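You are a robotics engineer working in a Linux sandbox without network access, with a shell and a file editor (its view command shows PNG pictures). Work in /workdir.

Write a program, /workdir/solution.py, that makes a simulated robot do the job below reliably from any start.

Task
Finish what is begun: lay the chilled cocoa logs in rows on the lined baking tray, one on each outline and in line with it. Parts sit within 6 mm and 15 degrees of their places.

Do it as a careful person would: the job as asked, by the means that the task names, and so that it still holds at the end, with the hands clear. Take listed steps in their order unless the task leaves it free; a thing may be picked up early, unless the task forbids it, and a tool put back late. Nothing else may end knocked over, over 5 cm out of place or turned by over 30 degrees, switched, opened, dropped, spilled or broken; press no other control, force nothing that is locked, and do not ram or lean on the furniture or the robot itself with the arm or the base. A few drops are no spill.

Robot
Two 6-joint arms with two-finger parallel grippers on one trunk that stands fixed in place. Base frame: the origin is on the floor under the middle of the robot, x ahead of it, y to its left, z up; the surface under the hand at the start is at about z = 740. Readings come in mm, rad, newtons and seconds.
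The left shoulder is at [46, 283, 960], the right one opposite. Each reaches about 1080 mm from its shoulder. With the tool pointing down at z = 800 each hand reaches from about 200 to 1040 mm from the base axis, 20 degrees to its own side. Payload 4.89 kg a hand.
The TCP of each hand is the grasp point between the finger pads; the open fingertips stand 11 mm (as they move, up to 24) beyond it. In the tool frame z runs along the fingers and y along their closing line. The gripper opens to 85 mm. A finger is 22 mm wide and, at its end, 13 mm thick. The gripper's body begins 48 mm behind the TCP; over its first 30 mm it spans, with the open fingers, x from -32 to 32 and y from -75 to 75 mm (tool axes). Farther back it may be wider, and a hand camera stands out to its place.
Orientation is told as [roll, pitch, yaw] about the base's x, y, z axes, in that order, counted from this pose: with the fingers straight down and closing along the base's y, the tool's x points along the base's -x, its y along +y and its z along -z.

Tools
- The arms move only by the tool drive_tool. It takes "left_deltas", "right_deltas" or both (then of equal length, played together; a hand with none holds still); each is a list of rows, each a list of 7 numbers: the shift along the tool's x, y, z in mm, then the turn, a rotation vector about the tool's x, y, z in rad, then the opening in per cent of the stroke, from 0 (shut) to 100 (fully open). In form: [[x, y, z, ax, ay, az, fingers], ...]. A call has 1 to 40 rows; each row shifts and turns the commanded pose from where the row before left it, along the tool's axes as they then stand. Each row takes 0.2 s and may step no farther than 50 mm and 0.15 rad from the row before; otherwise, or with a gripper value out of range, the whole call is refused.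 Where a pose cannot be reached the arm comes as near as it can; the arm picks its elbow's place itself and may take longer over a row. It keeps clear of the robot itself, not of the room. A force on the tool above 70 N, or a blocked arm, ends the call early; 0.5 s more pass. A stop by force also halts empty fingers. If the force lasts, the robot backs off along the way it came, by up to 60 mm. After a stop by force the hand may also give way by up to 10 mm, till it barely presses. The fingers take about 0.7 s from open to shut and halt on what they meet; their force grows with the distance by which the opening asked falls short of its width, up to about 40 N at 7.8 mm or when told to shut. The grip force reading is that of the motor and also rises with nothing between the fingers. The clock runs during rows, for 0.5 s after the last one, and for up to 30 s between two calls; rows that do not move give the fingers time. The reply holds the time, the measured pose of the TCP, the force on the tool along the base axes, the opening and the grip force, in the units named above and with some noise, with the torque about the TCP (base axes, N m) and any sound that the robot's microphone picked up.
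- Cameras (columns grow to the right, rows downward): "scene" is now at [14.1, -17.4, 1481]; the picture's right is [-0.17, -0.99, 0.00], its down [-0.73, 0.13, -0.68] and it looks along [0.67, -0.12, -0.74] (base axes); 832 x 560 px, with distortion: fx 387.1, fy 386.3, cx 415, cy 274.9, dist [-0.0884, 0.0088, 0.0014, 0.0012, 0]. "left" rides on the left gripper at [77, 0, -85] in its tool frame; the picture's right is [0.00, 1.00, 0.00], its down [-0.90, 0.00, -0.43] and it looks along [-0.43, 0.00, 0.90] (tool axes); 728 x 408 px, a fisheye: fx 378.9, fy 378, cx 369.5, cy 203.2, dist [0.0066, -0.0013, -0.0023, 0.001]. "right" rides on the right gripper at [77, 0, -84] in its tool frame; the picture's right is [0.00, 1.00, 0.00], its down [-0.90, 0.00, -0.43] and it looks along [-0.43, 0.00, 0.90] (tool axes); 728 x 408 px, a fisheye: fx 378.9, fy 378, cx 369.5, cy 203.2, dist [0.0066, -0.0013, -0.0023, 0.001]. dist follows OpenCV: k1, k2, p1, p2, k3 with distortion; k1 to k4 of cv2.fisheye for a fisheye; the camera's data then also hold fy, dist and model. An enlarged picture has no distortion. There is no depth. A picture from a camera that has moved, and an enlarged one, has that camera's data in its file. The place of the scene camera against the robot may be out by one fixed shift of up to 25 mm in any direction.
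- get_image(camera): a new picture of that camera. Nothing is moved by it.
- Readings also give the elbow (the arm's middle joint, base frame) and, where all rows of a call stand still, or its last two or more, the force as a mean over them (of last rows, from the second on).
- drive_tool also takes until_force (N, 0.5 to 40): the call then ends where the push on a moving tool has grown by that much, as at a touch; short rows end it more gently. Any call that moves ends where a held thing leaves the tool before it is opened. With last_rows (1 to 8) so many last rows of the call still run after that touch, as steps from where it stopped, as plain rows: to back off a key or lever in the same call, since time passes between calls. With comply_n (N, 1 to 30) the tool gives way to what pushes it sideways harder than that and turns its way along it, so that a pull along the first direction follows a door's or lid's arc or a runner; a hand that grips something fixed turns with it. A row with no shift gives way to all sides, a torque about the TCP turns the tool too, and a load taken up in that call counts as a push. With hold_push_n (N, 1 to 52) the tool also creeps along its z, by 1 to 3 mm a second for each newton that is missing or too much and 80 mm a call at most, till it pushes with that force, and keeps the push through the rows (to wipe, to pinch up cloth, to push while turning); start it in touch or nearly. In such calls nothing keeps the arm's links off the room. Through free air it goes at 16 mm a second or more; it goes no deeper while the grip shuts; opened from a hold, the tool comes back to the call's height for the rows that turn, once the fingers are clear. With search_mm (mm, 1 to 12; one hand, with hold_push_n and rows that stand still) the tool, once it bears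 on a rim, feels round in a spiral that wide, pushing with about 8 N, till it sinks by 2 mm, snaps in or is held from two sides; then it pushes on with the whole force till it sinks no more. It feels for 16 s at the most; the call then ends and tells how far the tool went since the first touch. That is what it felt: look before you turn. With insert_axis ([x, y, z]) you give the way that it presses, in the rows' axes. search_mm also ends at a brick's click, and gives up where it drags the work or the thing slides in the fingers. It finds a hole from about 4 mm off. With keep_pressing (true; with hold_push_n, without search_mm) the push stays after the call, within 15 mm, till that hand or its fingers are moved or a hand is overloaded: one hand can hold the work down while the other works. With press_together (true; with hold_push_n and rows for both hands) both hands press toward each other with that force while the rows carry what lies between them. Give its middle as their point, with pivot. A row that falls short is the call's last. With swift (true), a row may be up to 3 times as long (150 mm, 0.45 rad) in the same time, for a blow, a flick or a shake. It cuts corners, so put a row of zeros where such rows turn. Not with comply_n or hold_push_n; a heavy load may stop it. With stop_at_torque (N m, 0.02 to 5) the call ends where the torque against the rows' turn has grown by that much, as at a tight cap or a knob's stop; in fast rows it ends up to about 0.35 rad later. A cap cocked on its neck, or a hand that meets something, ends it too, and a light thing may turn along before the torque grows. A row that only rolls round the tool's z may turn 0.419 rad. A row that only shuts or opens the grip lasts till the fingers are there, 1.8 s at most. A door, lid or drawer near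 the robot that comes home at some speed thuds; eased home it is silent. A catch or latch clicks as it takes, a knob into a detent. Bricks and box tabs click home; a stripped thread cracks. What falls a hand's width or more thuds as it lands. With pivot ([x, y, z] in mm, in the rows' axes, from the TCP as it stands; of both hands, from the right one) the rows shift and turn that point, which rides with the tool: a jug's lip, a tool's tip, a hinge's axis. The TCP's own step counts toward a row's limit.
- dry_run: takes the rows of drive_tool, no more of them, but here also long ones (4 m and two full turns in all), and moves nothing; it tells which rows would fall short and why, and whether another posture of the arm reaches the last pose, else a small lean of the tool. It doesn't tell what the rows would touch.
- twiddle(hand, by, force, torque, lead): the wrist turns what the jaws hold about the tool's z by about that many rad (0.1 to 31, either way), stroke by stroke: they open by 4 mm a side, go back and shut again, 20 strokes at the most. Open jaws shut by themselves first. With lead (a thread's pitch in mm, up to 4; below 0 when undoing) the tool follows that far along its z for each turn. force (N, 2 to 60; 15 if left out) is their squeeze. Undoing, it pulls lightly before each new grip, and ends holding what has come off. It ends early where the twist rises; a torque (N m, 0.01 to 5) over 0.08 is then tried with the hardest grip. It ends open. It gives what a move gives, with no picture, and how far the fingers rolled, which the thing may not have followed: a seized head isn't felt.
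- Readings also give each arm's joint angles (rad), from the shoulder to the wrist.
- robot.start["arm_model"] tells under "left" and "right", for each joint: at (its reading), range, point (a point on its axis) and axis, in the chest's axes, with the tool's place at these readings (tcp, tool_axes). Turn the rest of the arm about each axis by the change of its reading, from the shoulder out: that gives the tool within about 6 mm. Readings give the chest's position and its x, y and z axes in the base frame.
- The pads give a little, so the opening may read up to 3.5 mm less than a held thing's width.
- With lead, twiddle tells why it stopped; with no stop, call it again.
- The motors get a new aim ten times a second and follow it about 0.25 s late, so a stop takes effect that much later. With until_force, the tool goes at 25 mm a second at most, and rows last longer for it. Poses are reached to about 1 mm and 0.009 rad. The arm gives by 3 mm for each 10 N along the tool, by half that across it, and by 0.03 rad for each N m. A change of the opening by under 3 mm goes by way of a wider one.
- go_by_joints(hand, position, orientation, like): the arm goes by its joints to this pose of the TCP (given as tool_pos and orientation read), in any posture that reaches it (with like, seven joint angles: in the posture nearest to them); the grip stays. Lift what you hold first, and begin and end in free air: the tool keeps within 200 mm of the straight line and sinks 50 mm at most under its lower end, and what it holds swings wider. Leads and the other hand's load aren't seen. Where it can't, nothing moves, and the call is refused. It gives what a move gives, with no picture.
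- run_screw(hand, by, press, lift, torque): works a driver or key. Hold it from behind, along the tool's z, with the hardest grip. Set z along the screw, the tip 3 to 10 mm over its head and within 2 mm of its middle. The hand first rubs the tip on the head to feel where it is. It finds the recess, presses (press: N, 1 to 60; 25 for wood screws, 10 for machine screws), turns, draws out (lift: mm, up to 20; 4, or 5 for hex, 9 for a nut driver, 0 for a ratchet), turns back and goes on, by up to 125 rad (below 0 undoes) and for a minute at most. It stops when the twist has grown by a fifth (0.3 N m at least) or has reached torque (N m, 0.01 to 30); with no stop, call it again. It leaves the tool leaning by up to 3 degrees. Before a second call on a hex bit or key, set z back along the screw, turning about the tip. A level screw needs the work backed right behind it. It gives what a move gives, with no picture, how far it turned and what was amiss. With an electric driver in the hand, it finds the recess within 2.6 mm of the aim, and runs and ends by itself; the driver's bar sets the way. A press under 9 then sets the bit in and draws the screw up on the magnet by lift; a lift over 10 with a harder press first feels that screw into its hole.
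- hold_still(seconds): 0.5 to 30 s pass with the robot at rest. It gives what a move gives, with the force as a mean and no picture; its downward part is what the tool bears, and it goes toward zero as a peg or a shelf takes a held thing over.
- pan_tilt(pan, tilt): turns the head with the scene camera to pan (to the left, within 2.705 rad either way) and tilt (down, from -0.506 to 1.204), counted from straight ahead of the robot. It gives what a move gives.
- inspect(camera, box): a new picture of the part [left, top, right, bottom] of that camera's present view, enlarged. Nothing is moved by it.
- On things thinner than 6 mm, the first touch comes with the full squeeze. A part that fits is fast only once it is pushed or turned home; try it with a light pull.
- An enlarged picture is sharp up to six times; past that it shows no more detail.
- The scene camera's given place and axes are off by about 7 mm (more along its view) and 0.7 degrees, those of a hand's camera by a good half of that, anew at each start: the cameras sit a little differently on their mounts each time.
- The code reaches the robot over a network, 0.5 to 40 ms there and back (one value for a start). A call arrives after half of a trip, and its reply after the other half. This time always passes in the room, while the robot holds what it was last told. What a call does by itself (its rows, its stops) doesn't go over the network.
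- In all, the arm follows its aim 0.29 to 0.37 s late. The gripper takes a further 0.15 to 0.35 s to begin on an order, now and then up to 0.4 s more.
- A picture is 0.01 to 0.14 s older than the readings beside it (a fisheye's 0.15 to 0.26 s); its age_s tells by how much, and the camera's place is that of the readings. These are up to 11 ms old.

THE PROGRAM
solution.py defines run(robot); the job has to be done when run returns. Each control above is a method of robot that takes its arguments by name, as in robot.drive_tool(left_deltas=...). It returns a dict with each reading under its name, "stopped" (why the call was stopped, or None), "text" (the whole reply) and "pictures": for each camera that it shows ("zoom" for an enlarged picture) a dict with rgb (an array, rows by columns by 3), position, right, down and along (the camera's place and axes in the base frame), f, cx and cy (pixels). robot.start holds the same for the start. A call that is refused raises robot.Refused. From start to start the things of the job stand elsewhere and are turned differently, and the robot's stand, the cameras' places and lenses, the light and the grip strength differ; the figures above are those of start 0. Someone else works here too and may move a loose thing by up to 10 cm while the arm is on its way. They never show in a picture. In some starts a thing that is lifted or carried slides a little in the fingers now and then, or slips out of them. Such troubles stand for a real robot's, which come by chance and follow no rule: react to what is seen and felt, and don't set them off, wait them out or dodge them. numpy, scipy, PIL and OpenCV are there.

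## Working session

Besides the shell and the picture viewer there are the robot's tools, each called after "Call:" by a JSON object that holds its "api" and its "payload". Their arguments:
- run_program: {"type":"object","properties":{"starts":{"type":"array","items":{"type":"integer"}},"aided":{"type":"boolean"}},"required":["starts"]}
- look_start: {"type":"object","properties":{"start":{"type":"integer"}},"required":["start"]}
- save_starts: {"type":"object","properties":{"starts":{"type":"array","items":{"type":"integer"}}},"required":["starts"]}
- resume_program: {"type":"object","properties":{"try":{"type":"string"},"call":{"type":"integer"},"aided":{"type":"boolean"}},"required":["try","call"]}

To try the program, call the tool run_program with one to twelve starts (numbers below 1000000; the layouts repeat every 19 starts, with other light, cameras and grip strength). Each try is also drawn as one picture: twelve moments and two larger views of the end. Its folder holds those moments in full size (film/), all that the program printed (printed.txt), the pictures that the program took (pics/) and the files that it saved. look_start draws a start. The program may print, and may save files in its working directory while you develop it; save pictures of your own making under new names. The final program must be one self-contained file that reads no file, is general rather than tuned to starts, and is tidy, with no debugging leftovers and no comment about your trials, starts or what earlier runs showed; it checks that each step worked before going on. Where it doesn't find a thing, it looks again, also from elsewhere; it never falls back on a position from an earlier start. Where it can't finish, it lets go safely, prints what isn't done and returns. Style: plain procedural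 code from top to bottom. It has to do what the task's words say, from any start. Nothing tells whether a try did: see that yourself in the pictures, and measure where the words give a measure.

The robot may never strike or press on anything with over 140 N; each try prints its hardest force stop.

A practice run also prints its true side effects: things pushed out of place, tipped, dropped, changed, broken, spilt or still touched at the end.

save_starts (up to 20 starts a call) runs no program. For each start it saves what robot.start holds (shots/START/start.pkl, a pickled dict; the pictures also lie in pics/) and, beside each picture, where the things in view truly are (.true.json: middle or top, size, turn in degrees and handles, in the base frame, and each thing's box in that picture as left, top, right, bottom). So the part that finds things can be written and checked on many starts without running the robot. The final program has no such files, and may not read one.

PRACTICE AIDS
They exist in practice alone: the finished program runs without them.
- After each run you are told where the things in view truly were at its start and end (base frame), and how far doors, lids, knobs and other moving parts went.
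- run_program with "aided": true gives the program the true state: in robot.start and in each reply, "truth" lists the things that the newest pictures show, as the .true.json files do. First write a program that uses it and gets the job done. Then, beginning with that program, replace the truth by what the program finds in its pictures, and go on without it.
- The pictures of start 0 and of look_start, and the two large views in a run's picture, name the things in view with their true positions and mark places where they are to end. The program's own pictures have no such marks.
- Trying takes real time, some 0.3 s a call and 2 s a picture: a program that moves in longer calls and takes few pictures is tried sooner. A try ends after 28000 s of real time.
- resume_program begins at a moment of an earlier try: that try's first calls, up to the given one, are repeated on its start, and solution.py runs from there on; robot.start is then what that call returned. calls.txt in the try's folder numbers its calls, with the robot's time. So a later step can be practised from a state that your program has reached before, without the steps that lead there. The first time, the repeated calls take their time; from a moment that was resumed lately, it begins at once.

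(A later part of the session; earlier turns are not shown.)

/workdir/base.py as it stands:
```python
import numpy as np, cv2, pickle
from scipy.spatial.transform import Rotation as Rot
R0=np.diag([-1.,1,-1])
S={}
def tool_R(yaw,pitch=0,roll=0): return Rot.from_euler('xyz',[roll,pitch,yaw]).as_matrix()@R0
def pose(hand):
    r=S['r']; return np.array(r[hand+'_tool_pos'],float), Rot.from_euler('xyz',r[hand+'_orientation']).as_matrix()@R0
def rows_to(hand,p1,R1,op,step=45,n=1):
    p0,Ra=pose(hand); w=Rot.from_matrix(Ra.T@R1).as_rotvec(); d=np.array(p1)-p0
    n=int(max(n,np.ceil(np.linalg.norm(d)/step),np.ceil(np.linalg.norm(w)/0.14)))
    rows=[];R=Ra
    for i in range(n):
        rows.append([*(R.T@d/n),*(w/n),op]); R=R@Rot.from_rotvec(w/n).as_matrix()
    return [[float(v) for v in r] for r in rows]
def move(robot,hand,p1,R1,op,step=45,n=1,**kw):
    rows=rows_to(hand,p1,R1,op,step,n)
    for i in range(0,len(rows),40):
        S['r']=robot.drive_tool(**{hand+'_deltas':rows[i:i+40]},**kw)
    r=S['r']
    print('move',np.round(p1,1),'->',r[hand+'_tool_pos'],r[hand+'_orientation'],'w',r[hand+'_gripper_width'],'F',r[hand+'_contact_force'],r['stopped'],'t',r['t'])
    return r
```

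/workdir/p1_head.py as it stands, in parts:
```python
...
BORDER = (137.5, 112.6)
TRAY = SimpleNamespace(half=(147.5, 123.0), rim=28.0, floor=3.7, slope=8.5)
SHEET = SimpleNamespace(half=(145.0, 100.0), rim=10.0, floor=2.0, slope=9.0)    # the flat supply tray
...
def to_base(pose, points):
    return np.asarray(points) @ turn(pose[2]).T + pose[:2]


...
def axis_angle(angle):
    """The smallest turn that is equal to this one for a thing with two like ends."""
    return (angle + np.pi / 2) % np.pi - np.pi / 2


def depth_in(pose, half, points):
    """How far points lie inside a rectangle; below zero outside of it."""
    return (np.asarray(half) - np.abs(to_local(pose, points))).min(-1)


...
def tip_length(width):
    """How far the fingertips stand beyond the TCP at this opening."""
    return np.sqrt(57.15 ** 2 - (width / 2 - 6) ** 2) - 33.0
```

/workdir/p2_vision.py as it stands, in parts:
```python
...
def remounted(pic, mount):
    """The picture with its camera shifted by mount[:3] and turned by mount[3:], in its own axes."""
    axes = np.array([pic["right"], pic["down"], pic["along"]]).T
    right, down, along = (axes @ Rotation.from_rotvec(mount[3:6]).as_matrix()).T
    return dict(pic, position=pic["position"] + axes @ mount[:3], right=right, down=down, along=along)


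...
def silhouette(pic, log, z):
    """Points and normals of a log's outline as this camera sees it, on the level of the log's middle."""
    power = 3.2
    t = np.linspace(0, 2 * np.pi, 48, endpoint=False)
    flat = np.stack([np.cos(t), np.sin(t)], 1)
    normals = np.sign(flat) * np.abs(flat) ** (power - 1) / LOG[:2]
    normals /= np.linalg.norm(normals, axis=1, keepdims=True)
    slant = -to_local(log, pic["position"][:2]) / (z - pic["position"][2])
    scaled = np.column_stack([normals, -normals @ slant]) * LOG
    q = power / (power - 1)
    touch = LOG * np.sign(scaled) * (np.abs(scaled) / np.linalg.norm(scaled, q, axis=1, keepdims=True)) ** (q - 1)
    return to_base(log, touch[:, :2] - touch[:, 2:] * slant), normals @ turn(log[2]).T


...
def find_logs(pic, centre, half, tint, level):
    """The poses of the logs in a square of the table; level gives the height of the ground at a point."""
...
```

View /workdir/pics/t.png

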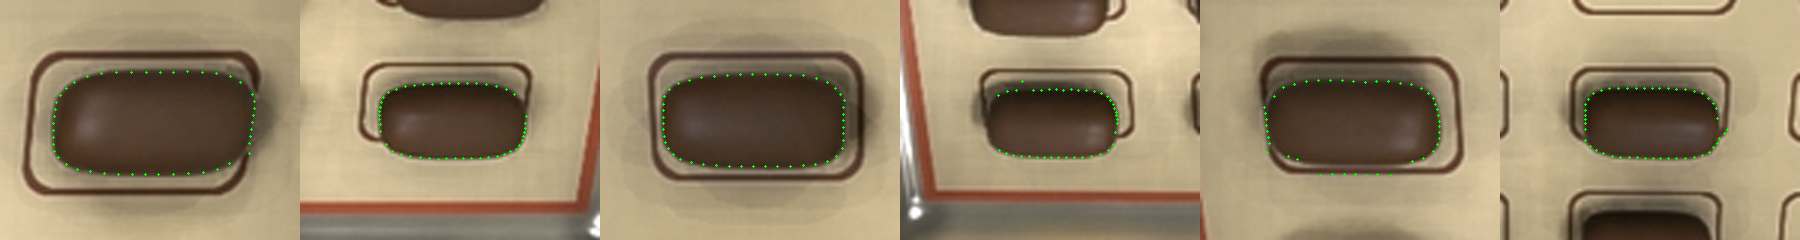

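```bash
cd /workdir
sed -i 's/    power = 3.2/    power, size = 3.3, LOG - 0.55       # an edge is traced a little inside the dark side/; s/\]) \* LOG$/]) * size/; s/touch = LOG \* np.sign/touch = size * np.sign/' p2_vision.py
sed -i 's/half=(147.5, 123.0), rim=28.0/half=(150.0, 125.0), rim=26.0/' p1_head.py
cat p1_head.py p2_vision.py base.py > solution.py; cat >> solution.py <<'EOF'
def go(robot,p1,yaw,w,step=45,rest=2,**kw):
    p0,Ra=S['aim']; R1=tool_R(yaw); wv=Rot.from_matrix(Ra.T@R1).as_rotvec(); d=np.array(p1,float)-p0
    n=int(max(1,np.ceil(np.linalg.norm(d)/step),np.ceil(np.linalg.norm(wv)/0.14)))
    rows=[];R=Ra
    for i in range(n):
        rows.append([*(R.T@d/n),*(wv/n),w/0.85]); R=R@Rot.from_rotvec(wv/n).as_matrix()
    rows+=[[0,0,0,0,0,0,w/0.85]]*rest
    r=S['r']=robot.drive_tool(right_deltas=[[float(v) for v in r] for r in rows],**kw)
    S['aim']=pose('right') if r['stopped'] else (np.array(p1,float),R1)
    return r
def say(tag,p=None):
    r=S['r']; q=np.array(r['right_tool_pos'])
    log(tag,q if p is None else (q-p).round(1),r['right_orientation'],'w',r['right_gripper_width'],'g',r['right_finger_force'],'F',r['right_contact_force'],(r['stopped'] or '')[:70],'t',r['t'])
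def log(*a): print(*a,file=S['f'],flush=True)
def snap(robot,m=np.zeros(6)):
    p=robot.inspect(camera='right',box=[166,0,574,408])['pictures']['zoom']
    p['tool']=(*pose('right'),S['r']['right_gripper_width'],False)
    return remounted(p,m)
def run(robot):
    S['r']=robot.start; S['f']=open('log.txt','w')
    p,R=pose('left')
    S['r']=robot.drive_tool(left_deltas=rows_to('left',[p[0],p[1],1100],R,100))
    S['r']=robot.drive_tool(left_deltas=rows_to('left',[330,500,1100],R,100))
    S['aim']=pose('right')
    tray=np.array([479.5,62.4,-np.pi/4]); sheet=np.array([*to_base(tray,[290.7,8]),np.pi/4])
    m=np.array([-1.16,1.86,-2.5,*np.radians([-0.12,0.35,-0.25])]); tint=(-0.11,0.19)
    def level(p): return 743.7 if depth_in(tray,TRAY.half,p)>0 else 742 if depth_in(sheet,SHEET.half,p)>0 else 740
    A=np.array([*sheet[:2],900]); B=np.array([*tray[:2],850])
    for i in range(3):
        go(robot,A,0.7,25); say('A',A)
        go(robot,A,0.7,25); say(' same',A)
        S['r']=robot.hold_still(seconds=1); say(' hold',A)
        go(robot,A-[0,0,30],0.7,25,step=10); say(' down',A-[0,0,30])
        go(robot,B,-0.7,25); say('B',B)
    yaw=np.pi/4
    for tag,uv,h,yw in (('liner',(36,-52),744,yaw),('sheetfloor',(290,0),742,yaw),('sheetrim',(290,8-143),752,yaw),('sheetrim side',(290.7+98,60),752,yaw-np.pi/2),('trayrim',(0,-123),768,yaw),('table',(0,-150),740,yaw)):
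        xy=to_base(tray,uv)
        go(robot,[*S['aim'][0][:2],830],yw,0); go(robot,[*xy,830],yw,0); go(robot,[*xy,h+24+7],yw,0)
        go(robot,[*xy,h+24-4],yw,0,step=1,until_force=2); say(tag)
        S['r']=robot.hold_still(seconds=0.5); say('  hold')
    go(robot,[*S['aim'][0][:2],850],yaw,26)
    xy=to_base(tray,[282,82])
    for tip,ends in ((2,0),(7,0),(9,0),(10.5,0),(12,0),(2,1),(9,1),(2,0)):
        go(robot,[*xy,850],yaw,26)
        pic=snap(robot,m); L=find_logs(pic,xy,40,tint,level); L.sort(key=lambda l:np.linalg.norm(l[:2]-xy)); l=L[0]; log('log',l.round(2))
        xy=l[:2]; y=np.pi/4+axis_angle(l[2]+ends*np.pi/2-np.pi/4); w=32 if ends else 16
        go(robot,[*xy,742+24+22],y,w+10)
        P=np.array([*xy,742+tip_length(w)+tip])
        go(robot,P,y,w+10,step=4,rest=1,until_force=3); say(f'tip {tip} ends {ends}',P)
        go(robot,P,y,w-5,rest=1); say('  shut',P)
        go(robot,P+[0,0,25],y,w-5,step=10); say('  up',P)
        if tip==2: snap(robot)
        go(robot,P+[0,0,4],y,w-5,step=10,rest=0)
        go(robot,P-[0,0,3],y,w-5,step=1,rest=0,until_force=2); say('  down',P)
        go(robot,S['aim'][0],y,w+6,rest=1); say('  open',P)
        go(robot,[*xy,850],y,w+6)
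        yaw=y-ends*np.pi/2
    pic=snap(robot,m); log(np.round(find_logs(pic,xy,40,tint,level),2))
EOF
```

```text
(no output)
```

Call:
{"api": "run_program", "payload": {"starts": [14]}}

```text
start 14: the program ran to its end; ended at 212 s after 132 calls; force stops 0; side effects: none; picture: runs/006_start14/film.png
truly, at the start (base frame, mm): chilled cocoa log middle [458.0, 194.0, 751.0], turned -45.0 degrees; chilled cocoa log middle [484.0, 168.0, 751.0], turned -45.0 degrees; chilled cocoa log middle [509.0, 143.0, 751.0], turned -45.0 degrees; chilled cocoa log middle [535.0, 117.0, 751.0], turned -45.0 degrees; chilled cocoa log middle [560.0, 92.0, 751.0], turned -45.0 degrees; chilled cocoa log middle [585.0, 66.0, 751.0], turned -45.0 degrees; chilled cocoa log middle [611.0, 41.0, 751.0], turned -45.0 degrees; chilled cocoa log middle [421.0, 157.0, 751.0], turned -45.0 degrees; chilled cocoa log middle [447.0, 132.0, 751.0], turned -45.0 degrees; chilled cocoa log middle [472.0, 106.0, 751.0], turned -45.0 degrees; chilled cocoa log middle [498.0, 81.0, 751.0], turned -45.0 degrees; chilled cocoa log middle [523.0, 55.0, 751.0], turned -45.0 degrees; chilled cocoa log middle [549.0, 30.0, 751.0], turned -45.0 degrees; chilled cocoa log middle [574.0, 4.0, 751.0], turned -45.0 degrees; chilled cocoa log middle [385.0, 120.0, 751.0], turned -45.0 degrees; chilled cocoa log middle [410.0, 95.0, 751.0], turned -45.0 degrees
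truly, at the end (base frame, mm): chilled cocoa log middle [458.0, 194.0, 751.0], turned -45.0 degrees; chilled cocoa log middle [484.0, 168.0, 751.0], turned -45.0 degrees; chilled cocoa log middle [509.0, 143.0, 751.0], turned -45.0 degrees; chilled cocoa log middle [535.0, 117.0, 751.0], turned -45.0 degrees; chilled cocoa log middle [560.0, 92.0, 751.0], turned -45.0 degrees; chilled cocoa log middle [585.0, 66.0, 751.0], turned -45.0 degrees; chilled cocoa log middle [611.0, 41.0, 751.0], turned -45.0 degrees; chilled cocoa log middle [421.0, 157.0, 751.0], turned -45.0 degrees; chilled cocoa log middle [447.0, 132.0, 751.0], turned -45.0 degrees; chilled cocoa log middle [472.0, 106.0, 751.0], turned -45.0 degrees; chilled cocoa log middle [498.0, 81.0, 751.0], turned -45.0 degrees; chilled cocoa log middle [523.0, 55.0, 751.0], turned -45.0 degrees; chilled cocoa log middle [549.0, 30.0, 751.0], turned -45.0 degrees; chilled cocoa log middle [574.0, 4.0, 751.0], turned -45.0 degrees; chilled cocoa log middle [385.0, 120.0, 751.0], turned -45.0 degrees; chilled cocoa log middle [410.0, 95.0, 751.0], turned -45.0 degrees
```

```bash
cd /workdir; cat $(ls -d runs/*_start14 | tail -1)/log.txt
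```

```text
A [ 0.8 -1.4 -3.9] [-0.002, -0.003, 0.702] w 24.3 g 0.1 F [0.0, 0.0, 0.4]  t 5.8
 same [ 0.7 -1.6 -3.7] [-0.002, -0.004, 0.7] w 24.3 g 0.1 F [0.0, 0.0, 0.0]  t 7.0
 hold [ 0.7 -1.6 -3.7] [-0.002, -0.004, 0.7] w 24.3 g 0.0 F [-1.2, -0.2, -0.4]  t 8.5
 down [-0.2 -0.2 -2. ] [-0.002, -0.004, 0.7] w 24.3 g 0.1 F [0.0, -0.2, 0.2]  t 10.1
B [-2.4  0.7  0.5] [0.004, 0.002, -0.702] w 24.3 g 0.1 F [-0.5, 0.5, -0.1]  t 13.2
A [-0.3  2.2  0. ] [0.002, 0.002, 0.697] w 24.3 g 0.1 F [-0.1, 0.1, 0.4]  t 16.2
 same [-0.4  2.2 -0.1] [0.0, 0.002, 0.697] w 24.3 g 0.1 F [-0.4, -0.4, 0.2]  t 17.4
 hold [-0.4  2.2  0. ] [0.0, 0.002, 0.697] w 24.3 g 0.1 F [-0.1, -0.4, 0.0]  t 18.9
 down [ 0.4 -0.5 -1.8] [0.0, 0.002, 0.697] w 24.3 g 0.0 F [0.8, -0.2, 0.6]  t 20.6
B [-0.2  0.3 -0.6] [0.005, 0.0, -0.696] w 24.3 g 0.1 F [-0.8, -0.1, 0.1]  t 23.6
A [ 0.9  0.7 -1.6] [0.002, -0.002, 0.702] w 24.3 g 0.0 F [-0.2, 0.2, -0.5]  t 26.6
 same [ 0.9  0.8 -1.5] [0.002, -0.002, 0.702] w 24.3 g 0.1 F [0.3, 0.8, 0.6]  t 27.9
 hold [ 0.9  0.8 -1.5] [0.002, -0.002, 0.702] w 24.3 g 0.0 F [0.1, 0.6, 0.2]  t 29.4
 down [-0.5  2.1 -0.9] [0.002, -0.002, 0.702] w 24.3 g 0.0 F [0.1, 0.1, 0.0]  t 31.0
B [-0.7  1.3  3.4] [-0.002, 0.002, -0.696] w 24.3 g 0.1 F [-0.3, 0.1, 0.3]  t 34.0
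liner [4.688e+02 3.000e-01 7.678e+02] [0.0, 0.0, 0.791] w 0.2 g 21.6 F [-1.0, 0.2, 0.5] stopped in row 10 (right hand): the force on the tool changed by as mu t 42.6
  hold [4.688e+02 3.000e-01 7.678e+02] [0.0, 0.0, 0.791] w 0.2 g 21.1 F [0.6, 0.0, 0.2]  t 43.6
sheetfloor [ 684.4 -143.7  767.7] [0.002, 0.0, 0.782] w 0.2 g 20.9 F [-1.3, -0.4, 0.8] stopped in row 8 (right hand): the force on the tool changed by as muc t 50.8
  hold [ 684.4 -143.7  767.7] [0.0, 0.0, 0.782] w 0.2 g 21.3 F [0.2, -1.3, -0.3]  t 51.8
sheetrim [ 587.6 -238.1  775.9] [0.0, 0.0, 0.782] w 0.2 g 16.1 F [-0.1, -0.2, 0.8] stopped in row 9 (right hand): the force on the tool changed by as muc t 58.5
  hold [ 587.5 -238.1  775.9] [0.0, 0.0, 0.782] w 0.2 g 16.1 F [0.0, 0.4, -0.3]  t 59.5
sheetrim side [ 796.7 -169.   775.8] [0.0, -0.005, -0.782] w 0.2 g 16.8 F [0.0, -0.7, 0.4] stopped in row 11 (right hand): the force on the tool changed by as mu t 69.1
  hold [ 796.7 -169.   775.9] [0.0, -0.005, -0.782] w 0.2 g 16.3 F [-0.2, 0.3, -0.1]  t 70.1
trayrim [393.1 -24.8 790. ] [0.002, -0.004, 0.782] w 0.2 g 16.4 F [-0.1, -0.3, 0.5] stopped in row 13 (right hand): the force on the tool changed by as mu t 81.0
  hold [393.1 -24.8 790. ] [0.002, -0.004, 0.782] w 0.2 g 16.0 F [-0.1, -0.1, 0.2]  t 82.0
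table [373.9 -43.2 763.9] [0.002, -0.004, 0.782] w 0.2 g 21.4 F [0.4, 0.5, 0.6] stopped in row 9 (right hand): the force on the tool changed by as muc t 88.2
  hold [373.9 -43.2 763.9] [0.002, -0.004, 0.782] w 0.2 g 21.7 F [0.5, -0.5, -1.4]  t 89.2
log [ 7.3645e+02 -7.7990e+01  2.0000e-02  1.0000e+00  9.1000e-01]
tip 2 ends 0 [-0.   1.6 -0.3] [-0.009, 0.004, 0.017] w 26.1 g 0.0 F [0.4, 0.7, 1.1] stopped in row 6 (right hand): the force on the tool changed by as muc t 97.8
  shut [-0.3 -0.1  0.2] [0.002, 0.002, 0.017] w 16.2 g 17.1 F [-0.4, -0.3, 0.1]  t 99.4
  up [ 0.7  1.7 25.4] [0.002, 0.002, 0.017] w 16.2 g 16.6 F [-0.7, -0.1, -0.1]  t 101.1
  down [-0.2  0.4 -0. ] [0.002, 0.002, 0.019] w 16.2 g 16.6 F [0.1, 0.4, 0.2] stopped in row 7 (right hand): the force on the tool changed by as muc t 104.1
  open [0.7 0.2 0.1] [0.002, 0.002, 0.017] w 22.0 g 0.1 F [-0.9, 0.7, 0.5]  t 105.8
log [737.47 -77.49   0.     1.     0.9 ]
tip 7 ends 0 [ 0.2 -1.8 -0.4] [-0.002, -0.003, 0.0] w 25.9 g 0.1 F [0.7, 0.6, 0.1]  t 111.8
  shut [ 0.2 -1.8 -0.3] [-0.002, -0.003, 0.0] w 15.9 g 20.8 F [-0.2, 0.3, -0.1]  t 113.5
  up [-0.3  0.6 25.4] [-0.002, -0.003, 0.0] w 15.9 g 21.3 F [-0.3, 0.1, -0.2]  t 115.1
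  down [ 0.6 -0.1 -0.3] [-0.002, -0.003, 0.0] w 15.9 g 21.1 F [-0.2, 0.6, 0.7] stopped in row 7 (right hand): the force on the tool changed by as muc t 118.3
  open [ 0.6 -0.1 -0.4] [-0.002, -0.003, 0.0] w 21.9 g 0.1 F [-0.3, 0.1, 1.3]  t 119.3
log [ 7.377e+02 -7.747e+01 -1.000e-02  1.000e+00  8.900e-01]
tip 9 ends 0 [-0.8  0.4  0.6] [0.002, 0.002, -0.009] w 25.8 g 0.1 F [0.0, 0.0, 0.6]  t 125.1
  shut [-0.8  0.5  0.7] [0.002, 0.002, -0.009] w 15.9 g 20.6 F [0.6, 0.5, 0.0]  t 126.8
  up [-0.9 -0.8 23.4] [0.002, 0.002, -0.009] w 15.9 g 20.7 F [0.3, -0.6, 0.5]  t 128.4
  down [-1.3 -0.6  0.9] [0.002, 0.002, -0.009] w 15.9 g 20.8 F [0.3, 0.3, 0.3] stopped in row 5 (right hand): the force on the tool changed by as muc t 131.1
  open [-1.3 -0.6  0.9] [0.001, 0.002, -0.017] w 22.0 g 0.0 F [-0.2, -0.1, 0.3]  t 132.8
log [ 7.3726e+02 -7.7730e+01 -1.0000e-02  1.0000e+00  8.8000e-01]
tip 10.5 ends 0 [0.6 1.7 0.6] [0.001, 0.002, -0.017] w 25.8 g 0.1 F [-0.2, -0.4, 1.2]  t 138.4
  shut [0.8 1.5 2. ] [0.001, 0.0, -0.017] w 13.7 g 9.9 F [-1.1, -0.3, 2.7]  t 140.1
  up [ 0.4  0.5 26. ] [0.001, 0.002, -0.017] w 13.7 g 10.7 F [-0.2, 0.4, -0.9]  t 141.7
  down [0.2 0.6 2.1] [0.001, 0.002, -0.017] w 13.7 g 10.2 F [0.2, 0.0, 0.8] stopped in row 5 (right hand): the force on the tool changed by as muc t 144.4
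  open [0.2 0.6 2.1] [0.001, 0.002, -0.017] w 21.6 g 0.0 F [0.5, 0.0, -0.7]  t 146.0
log [ 7.3697e+02 -7.8250e+01 -3.0000e-02  1.0000e+00  9.0000e-01]
tip 12 ends 0 [ 0.8 -0.   1.3] [0.002, 0.0, -0.026] w 25.3 g 0.1 F [-0.1, 0.1, 0.7]  t 152.1
  shut [0.8 0.1 1.5] [0.002, 0.0, -0.026] w 11.1 g 1.0 F [-0.2, 0.1, 0.2]  t 153.5
  up [ 1.7 -1.2 25.5] [0.002, 0.0, -0.026] w 10.8 g 0.0 F [0.7, 0.9, -1.0]  t 155.1
  down [ 0.4 -0.   1.5] [0.002, 0.0, -0.026] w 10.8 g 0.4 F [-0.2, -0.1, 0.2] stopped in row 5 (right hand): the force on the tool changed by as muc t 157.9
  open [ 0.4 -0.   1.5] [0.002, 0.0, -0.026] w 22.1 g 0.0 F [1.0, 0.1, -0.3]  t 158.9
log [ 7.3683e+02 -7.8190e+01 -3.0000e-02  1.0000e+00  8.9000e-01]
tip 2 ends 1 [ 0.8 -0.6 -0.4] [-0.002, 0.001, 1.534] w 42.0 g 0.1 F [0.6, 0.1, 0.2]  t 167.5
  shut [ 0.7 -0.6  0.1] [0.0, 0.0, 1.534] w 32.2 g 15.1 F [-0.5, -0.5, 2.7]  t 169.6
  up [ 0.4 -0.7 24. ] [0.0, 0.001, 1.534] w 32.2 g 15.3 F [0.3, 0.6, 0.0]  t 171.2
  down [ 0.4 -0.4  0. ] [0.0, 0.001, 1.534] w 32.2 g 15.7 F [0.7, -0.2, 0.6] stopped in row 6 (right hand): the force on the tool changed by as muc t 174.2
  open [ 0.4 -0.4  0. ] [0.0, 0.001, 1.534] w 38.0 g 0.2 F [0.2, 0.4, 0.2]  t 175.8
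log [ 7.3849e+02 -7.8470e+01 -5.0000e-02  1.0000e+00  8.9000e-01]
tip 9 ends 1 [ 0.   1.1 -0.5] [-0.003, 0.005, 1.527] w 42.0 g 0.1 F [-0.3, 0.5, -0.1]  t 185.9
  shut [ 0.   1.1 -0.5] [-0.003, 0.005, 1.527] w 32.0 g 15.4 F [0.2, 0.4, 0.3]  t 187.9
  up [-0.8  0.3 25.3] [-0.003, 0.005, 1.527] w 32.0 g 16.0 F [0.2, 0.0, -0.1]  t 189.6
  down [-1.2 -0.7 -0.7] [-0.003, 0.005, 1.527] w 32.0 g 15.5 F [-0.5, -0.2, 0.2] stopped in row 7 (right hand): the force on the tool changed by as muc t 192.8
  open [-0.1 -0.4 -1.2] [-0.005, -0.003, 1.527] w 38.4 g 0.2 F [0.0, -0.1, -0.7]  t 194.5
log [ 7.3979e+02 -8.0360e+01 -5.0000e-02  1.0000e+00  8.9000e-01]
tip 2 ends 0 [ 1.4 -0.1 -0.3] [0.0, -0.002, -0.049] w 26.3 g 0.0 F [-0.2, -0.3, 1.1] stopped in row 6 (right hand): the force on the tool changed by as muc t 202.8
  shut [-0.2 -0.  -0. ] [0.0, -0.002, -0.049] w 16.0 g 17.1 F [-0.2, -0.1, -0.1]  t 204.4
  up [-0.1 -0.7 25.9] [0.0, -0.002, -0.049] w 16.0 g 16.9 F [-0.4, -0.6, -0.1]  t 206.1
  down [0.  0.2 0.1] [0.0, -0.002, -0.049] w 16.0 g 16.8 F [-0.3, -0.7, 1.3] stopped in row 7 (right hand): the force on the tool changed by as muc t 209.2
  open [0.  0.2 0.1] [0.0, -0.002, -0.041] w 22.0 g 0.1 F [-0.3, 0.1, 0.6]  t 210.9
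[[ 7.3874e+02 -8.0060e+01 -6.0000e-02  1.0000e+00  8.9000e-01]]
```

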